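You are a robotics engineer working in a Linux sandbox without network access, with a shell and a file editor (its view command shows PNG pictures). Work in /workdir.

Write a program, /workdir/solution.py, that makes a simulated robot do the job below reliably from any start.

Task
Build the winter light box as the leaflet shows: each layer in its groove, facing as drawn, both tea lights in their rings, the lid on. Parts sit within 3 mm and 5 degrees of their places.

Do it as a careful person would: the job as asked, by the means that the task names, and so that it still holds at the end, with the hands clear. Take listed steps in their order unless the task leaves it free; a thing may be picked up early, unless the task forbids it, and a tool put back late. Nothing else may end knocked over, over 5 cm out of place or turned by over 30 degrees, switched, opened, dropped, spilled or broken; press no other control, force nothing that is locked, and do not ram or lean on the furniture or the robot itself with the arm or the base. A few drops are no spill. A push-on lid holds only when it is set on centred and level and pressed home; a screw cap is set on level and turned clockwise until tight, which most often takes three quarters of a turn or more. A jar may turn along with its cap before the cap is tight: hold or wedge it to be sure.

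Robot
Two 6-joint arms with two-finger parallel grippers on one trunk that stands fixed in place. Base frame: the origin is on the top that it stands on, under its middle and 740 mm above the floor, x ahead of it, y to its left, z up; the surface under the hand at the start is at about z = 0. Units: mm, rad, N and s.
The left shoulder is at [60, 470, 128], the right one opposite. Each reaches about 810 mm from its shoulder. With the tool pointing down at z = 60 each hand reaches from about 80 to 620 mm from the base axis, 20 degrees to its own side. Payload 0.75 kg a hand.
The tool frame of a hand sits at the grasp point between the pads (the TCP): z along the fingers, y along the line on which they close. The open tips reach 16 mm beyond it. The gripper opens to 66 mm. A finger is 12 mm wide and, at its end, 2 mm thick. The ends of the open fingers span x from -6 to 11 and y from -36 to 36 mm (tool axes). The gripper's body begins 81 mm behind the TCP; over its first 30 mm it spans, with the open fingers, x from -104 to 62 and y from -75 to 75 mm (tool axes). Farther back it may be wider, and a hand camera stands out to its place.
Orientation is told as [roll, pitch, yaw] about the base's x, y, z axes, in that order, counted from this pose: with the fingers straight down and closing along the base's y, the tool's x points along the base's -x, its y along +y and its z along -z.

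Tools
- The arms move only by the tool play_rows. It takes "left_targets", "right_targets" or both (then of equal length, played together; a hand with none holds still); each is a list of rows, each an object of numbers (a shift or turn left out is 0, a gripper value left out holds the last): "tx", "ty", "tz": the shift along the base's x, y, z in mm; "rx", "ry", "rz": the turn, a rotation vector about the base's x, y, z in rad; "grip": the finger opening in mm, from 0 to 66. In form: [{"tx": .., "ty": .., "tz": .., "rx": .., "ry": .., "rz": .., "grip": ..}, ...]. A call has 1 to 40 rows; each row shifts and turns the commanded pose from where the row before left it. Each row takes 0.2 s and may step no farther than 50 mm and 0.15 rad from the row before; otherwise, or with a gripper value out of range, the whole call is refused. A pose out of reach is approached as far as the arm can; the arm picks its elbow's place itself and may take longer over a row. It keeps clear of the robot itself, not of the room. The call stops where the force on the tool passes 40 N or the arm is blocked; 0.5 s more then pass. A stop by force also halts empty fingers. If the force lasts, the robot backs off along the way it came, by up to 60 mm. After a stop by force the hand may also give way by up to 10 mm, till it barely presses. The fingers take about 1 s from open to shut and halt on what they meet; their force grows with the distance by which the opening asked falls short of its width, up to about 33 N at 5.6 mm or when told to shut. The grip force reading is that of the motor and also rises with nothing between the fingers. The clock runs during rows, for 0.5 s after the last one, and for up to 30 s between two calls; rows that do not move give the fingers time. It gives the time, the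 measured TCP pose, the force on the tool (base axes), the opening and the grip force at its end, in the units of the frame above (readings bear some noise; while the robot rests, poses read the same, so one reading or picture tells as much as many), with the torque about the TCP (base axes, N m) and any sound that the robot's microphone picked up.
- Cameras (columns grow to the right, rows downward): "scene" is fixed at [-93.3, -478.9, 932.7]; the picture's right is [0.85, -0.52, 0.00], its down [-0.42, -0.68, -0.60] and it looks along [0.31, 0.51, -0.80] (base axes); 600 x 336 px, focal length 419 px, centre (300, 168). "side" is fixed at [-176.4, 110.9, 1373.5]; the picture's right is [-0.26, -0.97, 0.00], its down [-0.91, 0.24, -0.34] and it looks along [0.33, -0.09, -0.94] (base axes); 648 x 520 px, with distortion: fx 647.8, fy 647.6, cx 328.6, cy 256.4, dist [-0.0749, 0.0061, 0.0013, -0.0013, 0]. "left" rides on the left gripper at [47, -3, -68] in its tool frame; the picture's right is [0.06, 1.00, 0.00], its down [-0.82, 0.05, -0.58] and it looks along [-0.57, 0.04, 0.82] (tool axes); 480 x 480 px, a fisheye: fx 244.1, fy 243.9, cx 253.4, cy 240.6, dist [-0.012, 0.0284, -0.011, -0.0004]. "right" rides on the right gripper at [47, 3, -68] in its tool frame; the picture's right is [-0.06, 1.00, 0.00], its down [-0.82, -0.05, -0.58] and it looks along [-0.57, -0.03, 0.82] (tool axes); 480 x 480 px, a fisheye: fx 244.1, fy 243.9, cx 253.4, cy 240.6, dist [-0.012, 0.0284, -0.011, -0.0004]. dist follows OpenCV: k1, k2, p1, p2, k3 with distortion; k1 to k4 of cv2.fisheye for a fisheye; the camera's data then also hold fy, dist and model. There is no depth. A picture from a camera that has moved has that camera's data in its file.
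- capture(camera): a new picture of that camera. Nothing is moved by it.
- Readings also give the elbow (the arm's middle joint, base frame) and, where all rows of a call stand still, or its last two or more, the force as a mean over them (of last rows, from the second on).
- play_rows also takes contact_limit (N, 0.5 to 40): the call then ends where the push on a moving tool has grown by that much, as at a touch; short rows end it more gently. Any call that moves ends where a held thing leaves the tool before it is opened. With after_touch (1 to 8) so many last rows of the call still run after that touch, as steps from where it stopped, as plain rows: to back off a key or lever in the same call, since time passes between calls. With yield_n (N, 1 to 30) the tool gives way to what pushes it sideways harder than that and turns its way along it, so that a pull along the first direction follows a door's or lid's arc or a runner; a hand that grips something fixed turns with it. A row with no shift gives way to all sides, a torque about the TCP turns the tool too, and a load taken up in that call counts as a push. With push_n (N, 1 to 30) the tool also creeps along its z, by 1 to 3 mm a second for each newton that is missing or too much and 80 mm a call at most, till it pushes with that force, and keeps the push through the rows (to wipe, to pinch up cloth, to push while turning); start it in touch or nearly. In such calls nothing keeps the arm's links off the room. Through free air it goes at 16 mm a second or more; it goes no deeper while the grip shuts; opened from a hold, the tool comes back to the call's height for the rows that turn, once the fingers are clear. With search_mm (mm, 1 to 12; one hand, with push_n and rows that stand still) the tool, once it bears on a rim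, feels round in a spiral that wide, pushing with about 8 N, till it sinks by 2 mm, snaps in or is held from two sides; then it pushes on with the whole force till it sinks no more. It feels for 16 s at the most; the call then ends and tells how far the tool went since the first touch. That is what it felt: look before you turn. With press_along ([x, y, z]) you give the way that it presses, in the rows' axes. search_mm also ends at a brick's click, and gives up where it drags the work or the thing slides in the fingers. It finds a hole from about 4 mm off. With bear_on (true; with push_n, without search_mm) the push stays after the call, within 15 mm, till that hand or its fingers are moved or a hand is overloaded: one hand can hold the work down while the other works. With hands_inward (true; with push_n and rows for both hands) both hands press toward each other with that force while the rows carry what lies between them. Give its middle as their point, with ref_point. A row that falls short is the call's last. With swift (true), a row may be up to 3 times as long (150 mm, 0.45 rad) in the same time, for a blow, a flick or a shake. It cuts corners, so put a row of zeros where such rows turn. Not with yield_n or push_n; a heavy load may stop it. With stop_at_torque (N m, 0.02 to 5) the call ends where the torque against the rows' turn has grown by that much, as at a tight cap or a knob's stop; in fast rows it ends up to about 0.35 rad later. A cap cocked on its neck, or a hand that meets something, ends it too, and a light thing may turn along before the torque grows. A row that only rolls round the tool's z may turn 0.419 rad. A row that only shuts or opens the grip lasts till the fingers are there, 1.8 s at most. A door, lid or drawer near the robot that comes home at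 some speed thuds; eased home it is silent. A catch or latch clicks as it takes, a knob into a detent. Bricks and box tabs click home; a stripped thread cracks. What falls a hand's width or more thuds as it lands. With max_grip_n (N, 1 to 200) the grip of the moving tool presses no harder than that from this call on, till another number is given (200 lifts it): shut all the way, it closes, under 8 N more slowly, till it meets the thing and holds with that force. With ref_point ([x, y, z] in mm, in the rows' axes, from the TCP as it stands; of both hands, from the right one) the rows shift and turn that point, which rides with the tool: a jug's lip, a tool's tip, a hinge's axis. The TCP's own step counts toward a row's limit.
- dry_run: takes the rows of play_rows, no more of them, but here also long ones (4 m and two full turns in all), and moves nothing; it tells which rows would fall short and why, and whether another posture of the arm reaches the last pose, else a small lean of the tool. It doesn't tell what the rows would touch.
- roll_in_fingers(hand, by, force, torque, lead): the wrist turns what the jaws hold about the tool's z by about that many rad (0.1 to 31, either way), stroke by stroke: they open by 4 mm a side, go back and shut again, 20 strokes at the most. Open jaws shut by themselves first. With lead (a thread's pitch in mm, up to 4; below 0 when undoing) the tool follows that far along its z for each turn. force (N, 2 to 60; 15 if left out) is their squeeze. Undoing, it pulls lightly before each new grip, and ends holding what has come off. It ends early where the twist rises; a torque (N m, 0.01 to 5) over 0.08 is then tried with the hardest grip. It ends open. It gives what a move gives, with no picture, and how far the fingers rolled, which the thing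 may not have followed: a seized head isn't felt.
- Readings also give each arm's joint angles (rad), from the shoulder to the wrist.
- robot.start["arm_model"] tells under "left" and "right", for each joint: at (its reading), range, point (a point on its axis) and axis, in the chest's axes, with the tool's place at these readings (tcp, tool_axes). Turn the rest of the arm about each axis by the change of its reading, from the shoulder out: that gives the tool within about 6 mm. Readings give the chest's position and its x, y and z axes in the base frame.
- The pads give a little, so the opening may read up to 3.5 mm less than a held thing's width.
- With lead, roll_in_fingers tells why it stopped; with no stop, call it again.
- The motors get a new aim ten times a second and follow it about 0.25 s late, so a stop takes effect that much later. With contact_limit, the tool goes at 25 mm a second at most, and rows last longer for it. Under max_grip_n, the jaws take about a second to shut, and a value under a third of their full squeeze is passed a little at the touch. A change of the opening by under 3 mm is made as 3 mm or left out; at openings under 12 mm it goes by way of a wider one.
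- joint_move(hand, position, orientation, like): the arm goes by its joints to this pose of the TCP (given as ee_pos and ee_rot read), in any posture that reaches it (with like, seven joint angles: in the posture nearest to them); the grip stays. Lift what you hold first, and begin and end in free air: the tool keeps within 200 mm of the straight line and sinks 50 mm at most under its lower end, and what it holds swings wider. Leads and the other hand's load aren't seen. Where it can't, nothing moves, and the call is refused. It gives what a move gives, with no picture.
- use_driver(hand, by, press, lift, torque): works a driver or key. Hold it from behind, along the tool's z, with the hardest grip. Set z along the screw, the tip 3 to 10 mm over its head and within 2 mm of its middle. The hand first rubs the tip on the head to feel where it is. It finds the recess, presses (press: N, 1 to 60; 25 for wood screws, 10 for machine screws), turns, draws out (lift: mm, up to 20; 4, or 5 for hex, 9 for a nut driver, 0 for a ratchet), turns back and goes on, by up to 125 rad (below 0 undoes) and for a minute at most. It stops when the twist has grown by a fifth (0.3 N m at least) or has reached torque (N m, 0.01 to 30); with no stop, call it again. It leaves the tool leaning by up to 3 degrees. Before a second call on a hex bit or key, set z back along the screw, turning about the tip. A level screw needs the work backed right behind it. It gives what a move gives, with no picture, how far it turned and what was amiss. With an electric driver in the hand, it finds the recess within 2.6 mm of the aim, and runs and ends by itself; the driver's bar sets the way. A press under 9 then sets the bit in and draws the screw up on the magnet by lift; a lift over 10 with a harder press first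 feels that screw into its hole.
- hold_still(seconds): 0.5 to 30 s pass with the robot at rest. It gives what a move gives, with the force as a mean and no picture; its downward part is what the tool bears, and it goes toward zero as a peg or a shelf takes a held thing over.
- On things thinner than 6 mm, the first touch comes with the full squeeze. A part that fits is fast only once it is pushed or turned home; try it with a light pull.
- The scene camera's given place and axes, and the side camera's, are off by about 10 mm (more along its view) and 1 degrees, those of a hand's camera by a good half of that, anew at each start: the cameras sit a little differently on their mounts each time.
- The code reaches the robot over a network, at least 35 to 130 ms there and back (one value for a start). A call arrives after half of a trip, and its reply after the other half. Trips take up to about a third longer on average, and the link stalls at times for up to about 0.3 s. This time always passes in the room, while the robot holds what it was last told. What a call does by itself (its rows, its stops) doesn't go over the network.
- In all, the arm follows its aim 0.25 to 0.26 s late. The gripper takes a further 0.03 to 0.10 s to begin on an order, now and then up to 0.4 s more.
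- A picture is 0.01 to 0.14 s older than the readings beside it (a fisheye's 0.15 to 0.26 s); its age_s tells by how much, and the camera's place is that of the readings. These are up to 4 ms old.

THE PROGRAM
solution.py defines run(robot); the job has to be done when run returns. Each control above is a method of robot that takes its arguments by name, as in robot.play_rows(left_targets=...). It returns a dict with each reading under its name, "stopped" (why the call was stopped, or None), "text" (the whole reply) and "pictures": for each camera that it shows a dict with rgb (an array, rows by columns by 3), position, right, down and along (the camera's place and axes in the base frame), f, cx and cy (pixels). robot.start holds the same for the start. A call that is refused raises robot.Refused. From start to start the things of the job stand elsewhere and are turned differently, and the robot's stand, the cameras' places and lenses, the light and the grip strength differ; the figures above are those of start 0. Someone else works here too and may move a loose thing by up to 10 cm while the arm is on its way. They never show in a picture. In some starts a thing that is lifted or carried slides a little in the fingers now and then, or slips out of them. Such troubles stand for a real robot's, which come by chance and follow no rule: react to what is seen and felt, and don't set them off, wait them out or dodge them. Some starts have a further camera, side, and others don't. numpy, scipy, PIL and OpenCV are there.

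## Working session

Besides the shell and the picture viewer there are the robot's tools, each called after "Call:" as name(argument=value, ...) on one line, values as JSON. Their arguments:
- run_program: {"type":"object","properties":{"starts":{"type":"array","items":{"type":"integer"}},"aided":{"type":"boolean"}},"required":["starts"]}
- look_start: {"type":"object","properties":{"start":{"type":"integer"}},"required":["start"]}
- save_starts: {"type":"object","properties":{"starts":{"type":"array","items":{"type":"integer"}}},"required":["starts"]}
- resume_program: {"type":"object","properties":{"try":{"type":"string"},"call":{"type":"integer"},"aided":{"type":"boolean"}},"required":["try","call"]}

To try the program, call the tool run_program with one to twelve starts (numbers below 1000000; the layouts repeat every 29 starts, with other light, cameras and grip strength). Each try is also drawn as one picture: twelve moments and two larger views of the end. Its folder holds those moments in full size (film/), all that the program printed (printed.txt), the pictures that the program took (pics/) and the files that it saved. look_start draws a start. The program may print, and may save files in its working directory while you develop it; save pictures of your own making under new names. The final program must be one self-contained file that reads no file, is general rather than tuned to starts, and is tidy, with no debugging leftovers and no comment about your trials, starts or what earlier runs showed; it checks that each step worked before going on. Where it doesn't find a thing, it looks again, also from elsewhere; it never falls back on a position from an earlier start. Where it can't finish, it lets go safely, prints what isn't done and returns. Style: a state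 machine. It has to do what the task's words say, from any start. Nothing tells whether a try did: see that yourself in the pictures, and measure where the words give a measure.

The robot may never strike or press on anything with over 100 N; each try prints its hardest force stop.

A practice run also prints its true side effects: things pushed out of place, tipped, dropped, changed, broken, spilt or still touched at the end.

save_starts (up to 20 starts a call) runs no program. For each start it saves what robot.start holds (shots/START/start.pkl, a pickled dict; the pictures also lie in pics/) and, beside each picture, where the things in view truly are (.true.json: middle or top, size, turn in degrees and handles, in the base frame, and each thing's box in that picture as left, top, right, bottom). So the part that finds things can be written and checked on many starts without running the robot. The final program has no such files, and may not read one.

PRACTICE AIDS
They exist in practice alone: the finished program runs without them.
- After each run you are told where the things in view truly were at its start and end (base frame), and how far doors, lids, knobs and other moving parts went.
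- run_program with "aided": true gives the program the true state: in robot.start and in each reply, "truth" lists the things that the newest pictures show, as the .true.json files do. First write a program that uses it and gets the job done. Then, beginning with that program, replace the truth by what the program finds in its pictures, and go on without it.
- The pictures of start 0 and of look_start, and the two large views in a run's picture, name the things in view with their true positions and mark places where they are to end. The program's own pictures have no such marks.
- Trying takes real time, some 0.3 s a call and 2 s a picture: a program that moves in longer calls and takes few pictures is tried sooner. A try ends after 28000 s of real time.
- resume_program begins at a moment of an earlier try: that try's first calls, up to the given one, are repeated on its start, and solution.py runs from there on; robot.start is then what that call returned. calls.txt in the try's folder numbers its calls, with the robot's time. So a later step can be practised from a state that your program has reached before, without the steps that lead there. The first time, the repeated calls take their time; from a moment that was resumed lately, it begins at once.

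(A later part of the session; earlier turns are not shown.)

```bash
cd /workdir && cat replay.py pics.py dev.py mont.py lim.py summ2.py; ls runs runs/009_start0 | head -80; ls start0/pics shots/0 shots/0/pics
```

```text
"""replay.py RUN [own] [show=12,14] : replays the logged replies through the current (or the run's own) solution"""
import sys,glob,pickle,cv2,numpy as np
from mont import mont
def load(run):
    r,_,s=str(run).partition("/");d=glob.glob(f"/workdir/runs/{int(r):03d}_start"+(s or "*"))[0]
    start,log=pickle.load(open(d+'/log.pkl','rb'));return d,start,log
def decode(o):
    o=dict(o)
    if o.get('pictures'): o['pictures']={c:{**p,'rgb':cv2.imdecode(p['rgb'],-1)} for c,p in o['pictures'].items()}
    return o
class End(BaseException): pass
class Replay:
    replay=True
    class Refused(Exception): pass
    def __init__(s,start,log,stop=None): s.start=start;s.log=log;s.i=0;s.stop=stop or len(log)
    def __getattr__(s,name):
        def call(**kw):
            if s.i>=s.stop: raise End()
            n,k,o=s.log[s.i]
            if n!=name or set(k)-{'max_grip_n'}!=set(kw)-{'max_grip_n'} or k.get('camera')!=kw.get('camera'): print('DIVERGED at',s.i,n,list(k),name,list(kw));raise End()
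            s.i+=1;return decode(o)
        return call
def draw(cam,sights,sc=2,crop=None,gain=1.25):
    im=cv2.resize(np.clip(cam.picture.rgb[:,:,::-1]*gain,0,255).astype(np.uint8),None,fx=sc,fy=sc,interpolation=cv2.INTER_CUBIC)
    for s in sights:
        if s.camera is not cam or not len(s.points): continue
        uv,n,_=s.linearise([])
        for (u,v),k in zip((uv+.5)*sc-.5,s.hit): cv2.circle(im,(int(round(u*4)),int(round(v*4))),4,(0,255,0) if k else (255,0,255),-1,cv2.LINE_AA,2)
    if crop: im=im[crop[1]*sc:crop[3]*sc,crop[0]*sc:crop[2]*sc]
    return np.ascontiguousarray(im)
if __name__=='__main__':
    d,start,log=load(sys.argv[1]);opt=dict(a.split('=') for a in sys.argv[2:] if '=' in a)
    G={'__name__':'sol'};f=d+'/solution.py' if 'own' in sys.argv else '/workdir/solution.py'
    exec(compile(open(f).read(),f,'exec'),G)
    show=[int(v) for v in opt.get('show','').split(',') if v];ims=[]
    def hook(sc,n,part):
        if n in show:
            for e in sc.eyes:
                im=draw(e,sc.seen,2,(0,0,480,400));cv2.putText(im,str(n),(10,30),0,1,(0,255,255),2);ims.append(im)
    G['HOOK'][0]=hook
    try: G['run'](Replay(start,log,max(show) if show else int(opt.get('stop',0))))
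    except End: pass
    if ims: mont(ims,2 if len(ims)<=4 else 3,sc=1 if len(ims)<=4 else .66)
"""pics.py RUN n1 n2 ... : raw pictures of these calls (1-based)"""
from replay import *
d,start,log=load(sys.argv[1]);ims=[]
for n in map(int,sys.argv[2:]):
    while log[n-1][0]!='capture': n+=1
    for c,p in decode(log[n-1][2])['pictures'].items():
        im=np.clip(p['rgb'][:,:,::-1]*1.25,0,255).astype(np.uint8).copy();cv2.putText(im,f'{n} {c}',(5,20),0,.6,(0,255,255),2);ims.append(im)
mont(ims,2 if len(ims)<=4 else 3 if len(ims)<=6 else 4,sc=2 if len(ims)<=4 else 1.33 if len(ims)<=6 else 1)
import glob,pickle,sys,time,json
for _f in sorted(glob.glob('/workdir/src/*.py')): exec(compile(open(_f).read(),_f,'exec'))
from mont import mont
np.set_printoptions(precision=2,suppress=True,linewidth=200)
def draw(cam,sights,sc=2,crop=None,gain=1.2):
    im=cv2.resize(np.clip(cam.picture.rgb[:,:,::-1]*gain,0,255).astype(np.uint8),None,fx=sc,fy=sc,interpolation=cv2.INTER_CUBIC)
    for s in sights:
        if s.camera is not cam or not len(s.points): continue
        uv,n,_=s.linearise([])
        hit=getattr(s,'hit',np.ones(len(uv),bool))
        for (u,v),k in zip((uv+.5)*sc-.5,hit): cv2.circle(im,(int(round(u*4)),int(round(v*4))),4,(0,255,0) if k else (255,0,255),-1,cv2.LINE_AA,2)
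    if crop: im=im[crop[1]*sc:crop[3]*sc,crop[0]*sc:crop[2]*sc]
    return im
def deg(d): return np.r_[d[:3],np.degrees(d[3:])]
import cv2,numpy as np,sys
def mont(ims,n,out='view/m.png',sc=1):
    ims=[cv2.resize(i,None,fx=sc,fy=sc,interpolation=cv2.INTER_CUBIC) if sc!=1 else i for i in ims]
    H=max(i.shape[0] for i in ims);W=max(i.shape[1] for i in ims)
    ims=[cv2.copyMakeBorder(i,0,H-i.shape[0],0,W-i.shape[1],0) for i in ims]
    while len(ims)%n: ims.append(np.zeros_like(ims[0]))
    cv2.imwrite(out,np.vstack([np.hstack(ims[i:i+n]) for i in range(0,len(ims),n)]))
if __name__=='__main__':
    n=int(sys.argv[1]);sc=float(sys.argv[2]);ims=[]
    for f in sys.argv[3:]:
        i=cv2.imread(f);cv2.putText(i,f.split('/')[-1][:-4],(2,12),0,0.4,(0,255,255),1);ims.append(i)
    mont(ims,n,sc=sc)
_choose = Builder.choose
def _ch(self):
    if len(self.seated) >= 4: return State.FINISH
    return _choose(self)
Builder.choose = _ch
import json,glob,os,pickle
import numpy as np
def truth(s):
    T={}
    for c in ['side','scene','left','right']:
        f=f'shots/{s}/pics/000_{c}.true.json'
        if os.path.exists(f):
            for t in json.load(open(f))['things']:
                T[(t['name'],tuple(t['centre']))]=t
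    return list(T.values())
if __name__=='__main__':
  for s in range(0,40):
    T=truth(s)
    st=pickle.load(open(f'shots/{s}/start.pkl','rb'))
    c=[t for t in T if 'blue' in t['name']][0]
    c0=np.array(c['centre'][:2])-[103,200]
    def rel(t): return tuple(int(v) for v in np.array(t['centre'][:2])-c0)
    if s>=16: print(s,'case',c0,c['yaw'],'L',[(rel(t),t['tilt']) for t in T if 'tea l' in t['name']],'lid',[(rel(t),t['yaw'],t['tilt']) for t in T if 'lid' in t['name']], 'leaf',[(rel(t),t['yaw']) for t in T if 'leaf' in t['name']],'scene',np.round(st['pictures']['scene']['position']),'side',np.round(st['pictures']['side']['position']))
    L=sorted([(t['name'].split()[0],rel(t),int(t['yaw'])) for t in T if 'layer' in t['name']])
    if s==0: L0=L
    elif L!=L0: print('   DIFF',L)
runs:
003_start8
004_start0
005_start0
006_start0
007_start0
008_start0
009_start0
009_start2
009_start5

runs/009_start0:
calls.txt
film
film.png
log.pkl
moves.pkl
pics
printed.txt
solution.py
shots/0:
pics
start.pkl

shots/0/pics:
000_left.json
000_left.png
000_left.true.json
000_right.json
000_right.png
000_right.true.json
000_scene.json
000_scene.png
000_scene.true.json
000_side.json
000_side.png
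000_side.true.json

start0/pics:
000_left.json
000_left.png
000_right.json
000_right.png
000_scene.json
000_scene.png
000_side.json
000_side.png
```

View /workdir/start0/pics/000_scene.png

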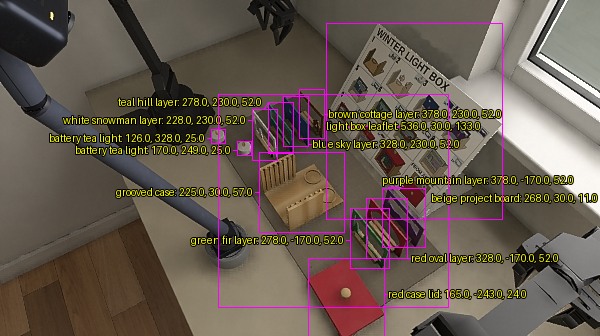

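View /workdir/start0/pics/000_side.png

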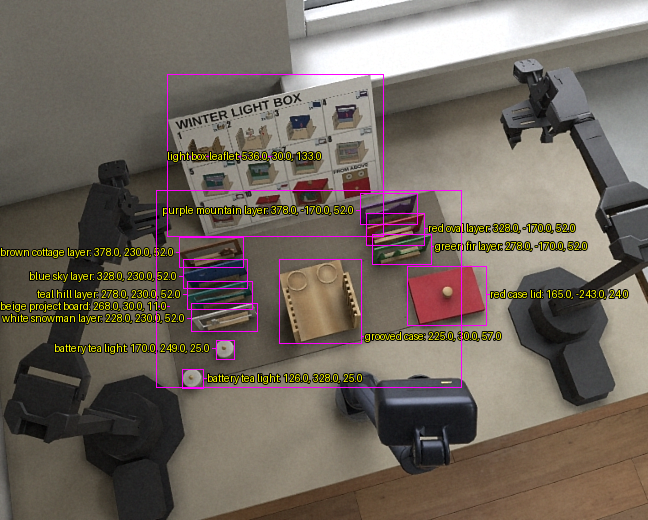

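```bash
cd /workdir && grep -n "" runs/009_start0/printed.txt | sed -n 60,260p | cut -c1-230
```

```text
60:== grasp blue layer call 114 t=170.4 open [31.9, 66.0]
61:   look#117 | l d 1.5,0.17 kit 0.96/146 case 0.86/289 part 0.91/134 | case -0.3 -0.3 -0.1 dpart [ 0.9  2.  -0.1 -1.8 -0.1 -0. ] 0.3s
62:== carry blue layer call 117 t=175.7 open [1.9, 66.0]
63:   look#124 | l d 3.1,0.08 kit 0.96/93 case 0.90/409 part 0.91/133 | r d 4.8,0.61 kit 0.97/141 case 0.85/306 part 0.93/142 | case 0.0 0.0 -0.0 dpart [ 0.1 -0.1 -0.6  0.2 -0.   0. ] 0.6s
64:== insert blue layer call 124 t=192.4 open [1.9, 66.0]
65:   look#127 | l d 2.2,0.12 kit 0.96/93 case 0.93/408 part 0.92/133 | r d 0.5,0.07 kit 0.94/140 case 0.80/290 part 0.88/150 | case -0.0 0.2 -0.0 dpart [-0.   0.1  0.1 -0.  -0.  -0. ] 0.7s
66:      stage z 100.9 miss [-0.94 -2.3   2.31] [-1.98 -2.29  3.59] [-1.23 -1.63  2.95] 
67:   look#130 | l d 0.4,0.04 kit 0.98/94 case 0.91/418 part 0.92/132 | r d 0.4,0.07 kit 0.94/141 case 0.81/279 part 0.94/149 | case -0.1 0.4 -0.0 dpart [-0.   0.  -0.1  0.1  0.  -0. ] 0.6s
68:      stage z 100.9 miss [1.95 0.36 0.31] [2.06 0.36 0.26] [1.66 0.33 0.28] 
69:   look#133 | l d 0.6,0.10 kit 0.98/94 case 0.90/410 part 0.91/133 | r d 0.3,0.07 kit 0.96/142 case 0.82/283 part 0.92/143 | case -0.1 0.3 -0.0 dpart [ 0.  -0.1  0.1 -0.1  0.   0. ] 0.7s
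70:      stage z 100.9 miss [-0.8   1.81 -1.27] [-0.82  1.81 -2.09] [-0.54  1.38 -1.69] 
71:   look#136 | l d 0.5,0.13 kit 0.98/94 case 0.92/407 part 0.90/134 | r d 0.4,0.03 kit 0.96/142 case 0.82/284 part 0.95/150 | case -0.1 0.4 -0.0 dpart [ 0.  0.  0.  0. -0. -0.] 0.6s
72:      stage z 100.9 miss [-0.03 -1.03  0.11] [-0.49 -1.03  0.47] [-0.21 -0.84  0.29] OK
73:   look#139 | l d 0.5,0.09 kit 0.98/91 case 0.91/411 part 0.90/131 | r d 0.2,0.06 kit 0.95/138 case 0.84/267 part 0.94/144 | case -0.0 0.2 -0.0 dpart [ 0.1  0.1 -0.1  0.1 -0.1  0. ] 0.6s
74:      stage z 92.4 miss [-0.18 -0.87 -0.42] [-0.77 -0.87 -0.  ] [-0.58 -0.65 -0.21] OK
75:   look#142 | l d 0.4,0.11 kit 0.97/86 case 0.90/414 part 0.90/126 | r d 0.4,0.02 kit 0.95/134 case 0.82/252 part 0.90/136 | case -0.1 0.4 -0.0 dpart [-0.  -0.  -0.1  0.   0.1  0. ] 0.6s
76:      stage z 82.9 miss [-0.42 -0.25  0.7 ] [-0.46 -0.25  0.67] [-0.31 -0.27  0.69] OK
77:   look#145 | l d 0.8,0.12 kit 0.99/75 case 0.92/401 part 0.93/114 | r d 0.3,0.07 kit 0.95/134 case 0.78/228 part 0.91/123 | case -0.0 0.5 0.0 dpart [-0.1 -0.1  0.1 -0.1  0.1 -0.1] 0.6s
78:      stage z 63.6 miss [ 0.28 -0.1  -0.57] [ 0.51 -0.1  -0.21] [ 0.43  0.09 -0.39] OK
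79:   look#148 | l d 0.7,0.09 kit 0.98/61 case 0.92/367 part 0.95/93 | r d 0.4,0.08 kit 0.97/134 case 0.78/236 part 0.87/101 | case -0.3 0.1 0.1 dpart [ 0.2  0.2  0.3 -0.  -0.2  0.1] 0.6s
80:      stage z 33.6 miss [-0.44 -0.71  0.55] [-0.35 -0.71  1.03] [-0.37 -0.46  0.79] OK
81:   look#151 | l d 0.3,0.09 kit 0.98/46 case 0.90/325 part 0.89/54 | r d 0.4,0.04 kit 0.95/135 case 0.73/285 part 0.83/81 | case -0.9 -0.3 0.2 dpart [ 0.1 -0.1  0.1  0.   0.   0.1] 0.5s
82:      stage z 7.6 miss [0.44 0.2  0.64] [0.46 0.2  0.28] [0.56 0.01 0.46] OK
83:   look#154 | l d 0.1,0.04 kit 0.98/41 case 0.87/301 part 0.86/42 | r d 0.2,0.04 kit 0.94/145 case 0.72/296 part 0.88/76 | case -0.9 -0.4 0.1 dpart [-0.1  0.5  0.4  0.2 -0.1 -0.1] 0.5s
84:      stage z 1.1 miss [0.2  1.16 0.51] [0.68 1.17 0.01] [0.45 0.9  0.26] OK
85:== release blue layer call 154 t=221.0 open [1.9, 66.0]
86:== check blue layer call 158 t=229.0 open [66.0, 66.0]
87:   look#160 | l d 0.3,0.03 kit 0.99/78 case 0.93/400 part 0.88/75 | r d 0.6,0.04 kit 0.94/142 case 0.85/297 part 0.93/76 | case -0.8 -0.4 0.2 dpart [ 0.4  0.5  1.1 -0.   0.   0.2] 0.5s
88:blue layer sits: True [ 0.35  0.55  1.1  -0.02  0.    0.2 ]
89:== choose blue layer call 160 t=229.0 open [66.0, 66.0]
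90:== approach purple layer call 160 t=229.0 open [66.0, 66.0]
91:   look#165 | r d 1.0,0.15 kit 0.88/137 case 0.81/100 part 0.61/150 | case -0.4 -0.6 0.2 dpart [-1.7  2.3  0.3 -1.5 -1.5 -1.3] 0.3s
92:   look#167 | r d 0.5,0.06 kit 0.80/115 case 0.83/42 part 0.47/150 | case -0.5 -0.9 0.5 dpart [-0.3  0.1 -0.1 -0.5 -0.1 -0.1] 0.3s
93:   plan right cost 12.6 seat [-6.   0.  59.4] tool z [-0.01  0.59 -0.81] x [ 0.01 -0.81 -0.59]
94:== grasp purple layer call 168 t=246.2 open [66.0, 31.9]
95:   look#171 | r d 1.4,0.12 kit 0.83/123 case 0.86/272 part 0.71/123 | case -0.2 -1.0 0.2 dpart [-1.6 -0.6  0.2  4.2 -0.2 -0.4] 0.4s
96:== carry purple layer call 171 t=251.3 open [66.0, 1.9]
97:   look#178 | r d 1.7,0.38 kit 0.95/109 case 0.86/329 part 0.88/130 | l d 1.4,0.21 kit 1.00/39 case 1.00/304 part 0.90/148 | case -0.7 -0.6 0.1 dpart [ 1.2 -1.5 -1.6 -2.   0.8  1.2] 0.6s
98:== insert purple layer call 178 t=265.3 open [66.0, 1.9]
99:   look#181 | r d 2.1,0.25 kit 0.96/117 case 0.87/312 part 0.92/133 | l d 0.8,0.07 kit 1.00/39 case 0.99/307 part 0.93/150 | case -0.9 -0.4 0.2 dpart [ 0.1  0.  -0.  -0.   0.  -0.1] 0.6s
100:      stage z 112.9 miss [0.39 1.64 1.63] [0.98 1.64 1.27] [0.5  1.45 1.45] OK
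101:   look#184 | r d 0.6,0.06 kit 0.94/106 case 0.86/336 part 0.89/129 | l d 0.4,0.07 kit 1.00/39 case 0.99/292 part 0.90/146 | case -0.8 -0.5 0.2 dpart [-0.  -0.1 -0.  -0.  -0.   0. ] 0.6s
102:      stage z 100.9 miss [-0.26  0.12  1.19] [-0.68  0.12  1.04] [-0.31  0.05  1.11] OK
103:   look#187 | r d 0.4,0.13 kit 0.93/107 case 0.88/351 part 0.90/128 | l d 0.2,0.09 kit 1.00/41 case 0.99/286 part 0.89/141 | case -0.8 -0.5 0.1 dpart [-0.  -0.1 -0.3 -0.1  0.1 -0. ] 0.6s
104:      stage z 92.4 miss [ 0.08  0.13 -0.95] [-0.35  0.13 -0.71] [-0.1   0.25 -0.83] OK
105:   look#190 | r d 0.5,0.09 kit 0.95/104 case 0.91/346 part 0.92/120 | l d 0.4,0.06 kit 1.00/41 case 1.00/284 part 0.86/136 | case -0.9 -0.6 0.1 dpart [-0.   0.   0.1  0.  -0.   0. ] 0.6s
106:      stage z 82.9 miss [0.68 0.22 0.53] [0.45 0.22 0.28] [0.37 0.08 0.4 ] OK
107:   look#193 | r d 0.4,0.08 kit 0.94/100 case 0.90/357 part 0.90/106 | l d 0.3,0.08 kit 1.00/40 case 0.99/283 part 0.90/117 | case -0.8 -1.1 0.1 dpart [ 0.3 -0.4 -0.5 -0.5  0.  -0.4] 0.6s
108:      stage z 63.6 miss [ 0.27 -0.2  -1.96] [ 0.32 -0.2  -1.33] [ 0.31  0.12 -1.65] OK
109:   look#196 | r d 0.5,0.08 kit 0.91/70 case 0.85/317 part 0.73/73 | l d 0.3,0.05 kit 1.00/40 case 1.00/276 part 0.80/93 | case -1.4 0.3 0.3 dpart [-1.6  1.2  0.9  0.2 -1.8 -0.2] 0.6s
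110:      stage z 33.6 miss [0.81 1.02 1.24] [-0.53  1.02  0.7 ] [-1.82  0.75  0.94] 
111:   look#199 | r d 0.2,0.05 kit 0.93/73 case 0.86/319 part 0.65/71 | l d 0.2,0.04 kit 0.98/48 case 0.99/275 part 0.86/93 | case -1.5 0.0 0.5 dpart [ 0.3  0.5  0.2  0.2 -0.4 -0.2] 0.6s
112:      stage z 33.6 miss [-0.4   0.58 -0.53] [-1.05  0.58 -0.31] [-1.22  0.7  -0.42] OK
113:   look#202 | r d 0.4,0.17 kit 0.86/50 case 0.83/253 part 0.69/35 | l d 0.5,0.07 kit 0.92/66 case 0.95/285 part 0.79/75 | case -0.7 -0.3 1.0 dpart [ 0.3  0.7 -0.7  0.1 -1.2  0.9] 0.5s
114:      stage z 7.6 miss [-0.73  2.59  3.09] [0.18 2.6  1.56] [-1.73  1.79  2.3 ] 
115:   look#205 | r d 0.1,0.06 kit 0.82/44 case 0.83/235 part 0.52/21 | l d 0.4,0.06 kit 0.88/66 case 0.94/295 part 0.83/63 | case -0.3 -0.8 1.3 dpart [ 1.7 -1.   0.5  0.6  1.3  0.3] 0.5s
116:      stage z 1.1 miss [-2.06  1.2   2.14] [-0.66  1.22  0.25] [-0.13  0.24  1.17] 
117:   look#208 | r d 0.4,0.07 kit 0.90/40 case 0.84/230 part 0.60/22 | l d 0.2,0.01 kit 0.85/66 case 0.95/300 part 0.84/64 | case 0.2 -1.1 1.5 dpart [-0.4 -0.3 -0.3 -0.2  1.1 -0.2] 0.5s
118:      stage z 1.1 miss [-0.72  0.06 -0.18] [-0.67  0.06  0.1 ] [ 0.45  0.21 -0.05] OK
119:== release purple layer call 208 t=294.4 open [66.0, 1.9]
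120:== check purple layer call 212 t=302.6 open [66.0, 66.0]
121:   look#214 | r d 0.8,0.21 kit 0.92/85 case 0.84/348 part 0.96/92 | l d 0.4,0.09 kit 0.97/66 case 0.96/296 part 0.98/59 | case 1.2 -0.7 1.7 dpart [-0.4  0.5  0.9 -0.3  0.3 -0.1] 0.6s
122:purple layer sits: True [-0.43  0.52  0.91 -0.31  0.28 -0.14]
123:== choose purple layer call 214 t=302.6 open [66.0, 66.0]
124:== approach teal layer call 214 t=302.6 open [66.0, 66.0]
125:   look#219 | l d 1.0,0.14 kit 0.97/229 case 0.87/132 part 0.91/168 | case 1.1 -1.4 1.3 dpart [-0.   0.8  0.6  0.2  0.   0.1] 0.3s
126:   look#221 | l d 1.0,0.13 kit 0.92/218 case 0.91/99 part 0.87/165 | case 1.0 -1.7 1.4 dpart [-0.   0.6  0.1  0.  -0.1  0. ] 0.3s
127:   plan left cost 15.0 seat [-19.    0.   59.4] tool z [ 0.01 -0.59 -0.81] x [-0.02  0.81 -0.59]
128:== grasp teal layer call 225 t=325.8 open [31.9, 66.0]
129:   look#228 | l d 1.2,0.10 kit 0.96/187 case 0.86/211 part 0.81/135 | case 1.2 -1.3 1.7 dpart [ 0.7  1.9 -0.7  0.9 -0.3  0. ] 0.3s
130:== carry teal layer call 228 t=331.5 open [1.9, 66.0]
131:   look#234 | l d 1.9,0.16 kit 0.98/106 case 0.91/337 part 0.78/136 | r d 3.5,0.33 kit 0.96/142 case 0.85/260 part 0.94/144 | case 1.5 -0.7 1.8 dpart [ 0.3 -1.5 -4.3  1.8  0.2  0.1] 0.6s
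132:== insert teal layer call 234 t=345.6 open [1.9, 66.0]
133:   look#237 | l d 1.5,0.11 kit 0.98/105 case 0.92/333 part 0.78/135 | r d 0.5,0.11 kit 0.95/146 case 0.87/269 part 0.90/140 | case 1.5 -0.7 1.7 dpart [-0.   0.   0.2  0.1 -0.1 -0. ] 0.6s
134:      stage z 112.9 miss [-1.54 -0.86 -0.09] [-2.03 -0.86 -0.75] [-1.47 -1.21 -0.42] OK
135:   look#240 | l d 1.0,0.21 kit 1.00/103 case 0.92/344 part 0.76/139 | r d 0.3,0.09 kit 0.95/148 case 0.85/247 part 0.95/147 | case 1.6 -0.7 1.8 dpart [ 0.1 -0.2 -0.8 -0.2  0.1  0. ] 0.6s
136:      stage z 100.9 miss [ 0.01 -0.12  0.39] [ 0.01 -0.12  0.99] [0.12 0.19 0.69] OK
137:   look#243 | l d 0.5,0.15 kit 0.97/101 case 0.93/336 part 0.79/135 | r d 0.4,0.04 kit 0.97/148 case 0.84/236 part 0.89/142 | case 1.5 -0.6 1.7 dpart [-0.2  0.2  0.4  0.   0.1 -0.1] 0.6s
138:      stage z 92.4 miss [ 0.56 -0.1   1.15] [ 1.61 -0.09  2.2 ] [1.08 0.46 1.67] 
139:   look#246 | l d 0.9,0.19 kit 0.95/101 case 0.92/343 part 0.74/136 | r d 0.2,0.05 kit 0.95/146 case 0.88/234 part 0.90/138 | case 1.6 -0.7 1.7 dpart [ 0.  -0.1  0.   0.4 -0.1 -0. ] 0.6s
140:      stage z 92.4 miss [ 0.42  0.72 -1.07] [ 0.64  0.73 -1.88] [ 0.54  0.31 -1.48] 
141:   look#249 | l d 0.4,0.10 kit 0.96/99 case 0.94/332 part 0.76/133 | r d 0.2,0.03 kit 0.95/146 case 0.84/231 part 0.88/136 | case 1.6 -0.5 1.7 dpart [ 0.   0.2  0.1 -0.  -0.1  0. ] 0.6s
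142:      stage z 92.4 miss [ 0.53  0.89 -2.5 ] [ 0.87  0.89 -3.14] [ 0.61  0.56 -2.82] 
143:   look#252 | l d 0.8,0.13 kit 0.95/100 case 0.90/339 part 0.77/133 | r d 0.2,0.04 kit 0.96/145 case 0.83/235 part 0.94/141 | case 1.5 -0.3 1.7 dpart [ 0.2 -0.4  0.1 -0.3 -0.2  0. ] 0.6s
144:      stage z 92.4 miss [-0.35 -0.84 -0.46] [-1.46 -0.83 -0.19] [-1.02 -0.69 -0.33] 
145:   look#255 | l d 0.2,0.03 kit 0.98/103 case 0.90/340 part 0.77/134 | r d 0.2,0.02 kit 0.96/144 case 0.82/235 part 0.94/139 | case 1.5 -0.2 1.7 dpart [ 0.  -0.1  0.  -0.1  0.   0.1] 0.6s
146:      stage z 92.4 miss [-0.38 -1.5   1.18] [-1.3  -1.5   2.12] [-0.98 -1.    1.65] 
147:   look#258 | l d 0.2,0.06 kit 0.97/99 case 0.92/339 part 0.75/133 | r d 0.0,0.03 kit 0.94/144 case 0.87/227 part 0.88/129 | case 1.5 0.1 1.7 dpart [-0.4  0.4 -0.1  0.3  0.5 -0.1] 0.6s
148:      stage z 82.9 miss [-0.01  0.21  1.8 ] [0.75 0.21 1.47] [0.82 0.04 1.63] OK
149:   look#261 | l d 0.3,0.04 kit 0.99/93 case 0.94/342 part 0.73/113 | r d 0.4,0.02 kit 0.95/145 case 0.84/225 part 0.85/84 | case 1.5 0.2 1.8 dpart [ 0.1 -0.2 -0.4  0.1 -0.   0.1] 0.6s
150:      stage z 63.6 miss [ 0.05 -0.37 -0.97] [ 0.11 -0.37 -1.47] [ 0.34 -0.63 -1.22] OK
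151:   look#264 | l d 0.6,0.08 kit 1.00/78 case 0.90/286 part 0.73/67 | r d 0.1,0.02 kit 0.97/145 case 0.77/225 part 0.65/62 | case 1.1 -0.5 1.8 dpart [ 1.4  0.4  0.2  1.  -0.1 -1.5] 0.6s
152:      stage z 33.6 miss [3.   1.33 1.11] [-0.41  1.41 -1.47] [ 0.92  0.03 -0.19] 
153:   look#267 | l d 0.8,0.15 kit 1.00/78 case 0.89/279 part 0.80/60 | r d 0.2,0.02 kit 0.96/145 case 0.85/230 part 0.69/62 | case -0.3 -0.8 2.6 dpart [-0.1  0.2  0.  -0.2 -0.2 -0.3] 0.6s
154:      stage z 33.6 miss [ 2.79  0.8  -2.1 ] [-0.06  0.83 -1.93] [ 1.15  0.91 -2.02] 
155:   look#270 | l d 0.4,0.11 kit 0.97/59 case 0.90/221 part 0.52/24 | r d 0.2,0.03 kit 0.95/145 case 0.78/275 part 0.76/46 | case -2.2 -1.5 3.6 dpart [-0.  -0.2 -0.8  0.5  0.1  0.1] 0.5s
156:      stage z 7.6 miss [2.04 0.33 0.98] [-0.05  0.35  0.3 ] [ 1.37 -0.03  0.64] 
157:   look#273 | l d 0.6,0.13 kit 0.96/48 case 0.86/202 part 0.12/17 | r d 0.3,0.02 kit 0.95/146 case 0.76/286 part 0.81/42 | case -3.5 -2.1 4.5 dpart [ 1.1  0.   1.1  1.8  1.2 -2.3] 0.5s
158:      stage z 1.1 miss [5.37 1.32 3.9 ] [-1.63  1.56  0.2 ] [ 3.07 -0.57  2.01] 
159:   look#276 | l d 1.0,0.13 kit 0.80/25 case 0.87/192 part 0.32/14 | r d 0.1,0.02 kit 0.95/144 case 0.78/278 part 0.80/41 | case -5.0 -0.4 7.4 dpart [ 1.1  0.9  0.7  1.6  1.2 -0.4] 0.5s
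160:      stage z 1.1 miss [7.04 0.3  4.1 ] [0.29 0.51 1.36] [ 5.17 -1.11  2.69] 
161:   look#279 | l d 0.7,0.17 kit 0.44/12 case 0.94/179 part 0.28/11 | r d 0.2,0.02 kit 0.93/145 case 0.79/288 part 0.77/44 | case -9.7 -0.1 11.0 dpart [ 0.7  0.5 -0.7  1.1  0.7  1.5] 0.5s
162:      stage z 1.1 miss [ 7.58 -1.74  3.6 ] [ 2.97 -1.65  3.2 ] [ 6.17 -1.94  3.4 ] 
163:== release teal layer call 279 t=387.4 open [1.9, 66.0]
164:== check teal layer call 283 t=395.4 open [65.4, 66.0]
165:   look#285 | l d 0.6,0.12 kit 0.98/63 case 0.89/299 part 0.94/53 | r d 0.4,0.01 kit 0.94/143 case 0.83/288 part 0.97/36 | case -10.3 0.0 11.2 dpart [ 0.3 -0.1 -1.5 -0.1  0.   0.2] 0.6s
166:teal layer sits: True [ 0.28 -0.11 -1.54 -0.09  0.03  0.19]
167:== choose teal layer call 285 t=395.4 open [65.4, 66.0]
168:== approach green layer call 285 t=395.4 open [65.4, 66.0]
169:   look#290 | r d 0.8,0.12 kit 0.87/178 case 0.73/70 part 0.65/127 | case -9.9 0.0 11.1 dpart [-1.2  0.5 -0.   0.1 -2.9 -1.1] 0.3s
170:   look#292 | r d 0.5,0.10 kit 0.92/153 case 0.54/63 part 0.49/172 | case -9.7 -0.3 10.8 dpart [-0.6  0.4 -0.1  0.4 -0.1 -1. ] 0.3s
171:   plan right cost 10.9 seat [-32.    0.   59.4] tool z [-0.06  0.34 -0.94] x [ 0.18 -0.92 -0.34]
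172:== grasp green layer call 293 t=413.1 open [65.4, 31.9]
173:   look#296 | r d 5.0,0.35 kit 0.94/144 case 0.86/185 part 0.68/94 | case -10.5 -0.4 11.2 dpart [-0.9  1.8  0.4 -0.  -3.  -0.6] 0.3s
174:== carry green layer call 296 t=418.3 open [65.4, 1.9]
175:   look#302 | r d 4.7,0.38 kit 0.91/139 case 0.81/382 part 0.60/80 | l d 4.0,0.47 kit 0.99/114 case 0.94/249 part 0.80/153 | case -10.9 -0.1 11.2 dpart [ 0.2 -2.9  0.2 -0.2 -1.7  0.6] 0.6s
176:== insert green layer call 302 t=432.2 open [65.4, 1.9]
177:   look#305 | r d 0.9,0.14 kit 0.96/138 case 0.79/363 part 0.65/88 | l d 0.4,0.05 kit 0.98/114 case 0.94/248 part 0.80/148 | case -10.7 -0.1 11.1 dpart [-0.3 -0.  -0.4 -0.2  1.  -0. ] 0.7s
178:      stage z 112.9 miss [-1.36  0.44 -0.38] [-0.91  0.44  0.1 ] [-0.32  0.7  -0.14] OK
179:   look#308 | r d 1.4,0.08 kit 0.93/131 case 0.80/361 part 0.59/97 | l d 0.1,0.06 kit 0.99/114 case 0.92/233 part 0.81/151 | case -10.7 0.0 11.2 dpart [-0.6 -0.4 -0.4 -0.  -0.1  0.6] 0.7s
180:      stage z 100.9 miss [-0.78  0.39  1.81] [0.21 0.39 1.55] [-0.24  0.25  1.68] 
181:   look#311 | r d 1.1,0.11 kit 0.98/126 case 0.82/354 part 0.55/97 | l d 0.2,0.03 kit 0.97/115 case 0.94/223 part 0.78/155 | case -10.6 0.0 11.2 dpart [ 0.1 -0.2 -0.1  0.3  0.1 -0.1] 0.7s
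182:      stage z 100.9 miss [-0.86  0.41 -1.13] [-0.34  0.41 -2.02] [-0.46 -0.06 -1.58] 
183:   look#314 | r d 0.9,0.16 kit 0.94/128 case 0.82/353 part 0.60/102 | l d 0.1,0.04 kit 0.97/114 case 0.91/225 part 0.83/153 | case -10.6 0.0 11.2 dpart [-0.3 -0.   0.  -0.1 -0.   0.3] 0.7s
184:      stage z 100.9 miss [-1.07 -1.4  -1.88] [ 0.2  -1.4  -1.42] [-0.43 -1.16 -1.65] 
185:   look#317 | r d 1.1,0.12 kit 0.95/130 case 0.82/360 part 0.64/89 | l d 0.3,0.05 kit 0.98/114 case 0.91/229 part 0.75/155 | case -10.6 0.1 11.2 dpart [ 0.6  0.3  0.4 -0.2 -1.2  0.1] 0.7s
186:      stage z 100.9 miss [ 2.53 -0.08  0.83] [ 2.21 -0.07  1.6 ] [0.81 0.33 1.19] 
187:   look#320 | r d 0.9,0.08 kit 0.97/124 case 0.83/355 part 0.58/84 | l d 0.1,0.04 kit 0.99/114 case 0.93/231 part 0.79/149 | case -10.6 0.2 11.2 dpart [ 0.1 -0.1 -0.3  0.1  1.3 -0.7] 0.7s
188:      stage z 100.9 miss [ 0.1   0.07 -0.81] [-2.7   0.1  -1.32] [ 0.34 -0.22 -1.08] 
189:   look#323 | r d 0.7,0.05 kit 0.95/130 case 0.83/358 part 0.65/103 | l d 0.2,0.04 kit 0.97/114 case 0.93/227 part 0.78/153 | case -10.6 0.3 11.2 dpart [-0.9 -0.2 -0.2 -0.1 -0.2  0.9] 0.6s
190:      stage z 100.9 miss [-1.18 -0.6  -1.59] [ 0.32 -0.59 -1.13] [-0.69 -0.36 -1.36] 
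191:   look#326 | r d 1.4,0.03 kit 0.94/119 case 0.83/343 part 0.49/68 | l d 0.2,0.03 kit 0.98/114 case 0.93/217 part 0.83/150 | case -10.6 0.2 11.2 dpart [-0.6 -0.1 -0.1 -0.4 -0.5 -0.2] 0.6s
192:      stage z 92.4 miss [ 0.28  0.61 -0.04] [0.99 0.62 0.45] [-0.49  0.86  0.19] OK
193:   look#329 | r d 0.3,0.10 kit 0.98/110 case 0.83/328 part 0.69/90 | l d 0.3,0.03 kit 0.99/113 case 0.92/213 part 0.79/140 | case -10.6 0.2 11.2 dpart [ 0.3 -0.1 -0.3  0.8  0.5  0.3] 0.6s
194:      stage z 82.9 miss [-1.08  1.01  2.48] [0.1  1.03 0.46] [ 0.15 -0.03  1.46] OK
195:   look#332 | r d 1.2,0.24 kit 0.96/95 case 0.85/290 part 0.56/93 | l d 0.3,0.03 kit 0.98/113 case 0.93/208 part 0.62/93 | case -10.4 0.9 10.6 dpart [ 1.   0.3 -1.2 -0.8 -0.3 -0.4] 0.7s
196:      stage z 63.6 miss [-1.43 -0.12  3.78] [-0.07 -0.11  4.11] [-1.32  0.05  3.94] 
197:   look#335 | r d 0.5,0.07 kit 0.96/98 case 0.84/290 part 0.60/93 | l d 0.1,0.01 kit 0.98/113 case 0.94/203 part 0.64/91 | case -10.0 2.0 10.2 dpart [ 1.5 -0.  -0.3 -0.2 -1.2 -0.4] 0.7s
198:      stage z 63.6 miss [0.64 0.53 3.93] [1.19 0.53 3.42] [-0.46  0.25  3.66] 
199:   look#338 | r d 1.3,0.26 kit 0.86/64 case 0.82/233 part 0.44/79 | l d 1.3,0.13 kit 0.99/112 case 0.94/204 part 0.70/69 | case -7.2 6.0 8.8 dpart [-1.3 -1.4  1.  -1.4  2.1  1. ] 0.7s
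200:      stage z 33.6 miss [-9.4  -3.09  2.4 ] [-4.48 -2.98  4.32] [-4.66 -1.94  3.31] 
201:   look#341 | r d 0.5,0.09 kit 0.82/60 case 0.79/232 part 0.81/53 | l d 0.5,0.07 kit 0.97/112 case 0.95/205 part 0.75/67 | case -6.2 6.6 8.3 dpart [ 2.2  0.4 -0.1  0.9 -2.1 -1.3] 0.6s
202:      stage z 33.6 miss [-0.31 -0.27 -0.06] [-0.22 -0.26 -1.93] [-2.39 -1.25 -1.03] 
203:   look#344 | r d 0.9,0.12 kit 0.79/34 case 0.73/183 part 0.50/40 | l d 0.3,0.04 kit 0.98/112 case 0.80/241 part 0.56/45 | case -3.1 7.6 6.9 dpart [ 3.9 -0.9  1.6  0.1  1.2 -1.1] 0.6s
204:      stage z 7.6 miss [-0.98 -3.16 -4.8 ] [-1.02 -3.16 -3.83] [ 0.31 -2.65 -4.33] 
205:   look#347 | r d 0.8,0.09 kit 0.82/34 case 0.74/180 part 0.34/32 | l d 0.2,0.04 kit 0.98/112 case 0.78/253 part 1.00/41 | case -2.1 7.5 6.9 dpart [ 1.9  0.  -4.9  2.6  2.1 -2.2] 0.6s
206:      stage z 1.1 miss [ 3.31 -1.48 -5.13] [-2.01 -1.3  -9.31] [ 3.29 -3.69 -7.31] 
207:   look#350 | r d 0.4,0.11 kit 0.86/37 case 0.73/175 part 0.49/37 | l d 0.3,0.05 kit 0.98/111 case 0.79/255 part 0.80/44 | case -0.9 8.1 7.6 dpart [ 0.4 -0.  -0.8  0.8  0.4 -0.9] 0.6s
208:      stage z 1.1 miss [ 7.04 -4.15 -8.25] [ 1.01 -4.01 -8.69] [ 4.6  -4.34 -8.47] 
209:   look#353 | r d 0.7,0.18 kit 0.76/38 case 0.74/171 part 0.56/36 | l d 0.4,0.06 kit 0.99/110 case 0.79/248 part 0.83/36 | case -3.3 8.8 9.5 dpart [ 0.   0.3 -0.4  0.5  0.   0.1] 0.6s
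210:      stage z 1.1 miss [ 7.09 -4.34 -8.48] [ 1.42 -4.22 -8.06] [ 4.67 -4.08 -8.27] 
211:== release green layer call 353 t=480.6 open [65.4, 1.9]
212:== check green layer call 357 t=489.4 open [65.4, 66.0]
213:   look#359 | r d 0.8,0.25 kit 0.93/80 case 0.83/324 part 0.95/115 | l d 0.7,0.05 kit 0.98/111 case 0.91/237 part 0.83/46 | case -4.0 9.5 9.9 dpart [-0.1 -0.8  0.1 -1.5  0.1 -0.2] 0.7s
214:green layer sits: True [-0.08 -0.82  0.09 -1.49  0.15 -0.18]
215:== choose green layer call 359 t=489.4 open [65.4, 66.0]
216:== approach brown layer call 359 t=489.4 open [65.4, 66.0]
217:Traceback (most recent call last):
218:  File "solution.py", line 1334, in run
219:    try: _run(rec)
220:         ~~~~^^^^^
221:  File "solution.py", line 1255, in run
222:    Builder(robot).run()
223:    ~~~~~~~~~~~~~~~~~~^^
224:  File "solution.py", line 1164, in run
225:    state = getattr(self, state.name.lower())()
226:  File "solution.py", line 1300, in g
227:    r = f(self)
228:  File "solution.py", line 1182, in approach
229:    self.plan = self.planner.plan(part, self.free_seats())
230:                ~~~~~~~~~~~~~~~~~^^^^^^^^^^^^^^^^^^^^^^^^^
231:  File "solution.py", line 1057, in plan
232:    raise Setback(f"no way to take the {part.name} to its place")
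233:<run_path>.Setback: no way to take the brown layer to its place
234:
235:cpu 66.457037522 calls 359
```

```bash
cd /workdir && python replay.py 9/0 own show=171,178,196,302 > /dev/null 2>&1; ls -la view/m.png
```

```text
-rw-r--r-- 1 agent agent 3592123 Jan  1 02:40 view/m.png
```

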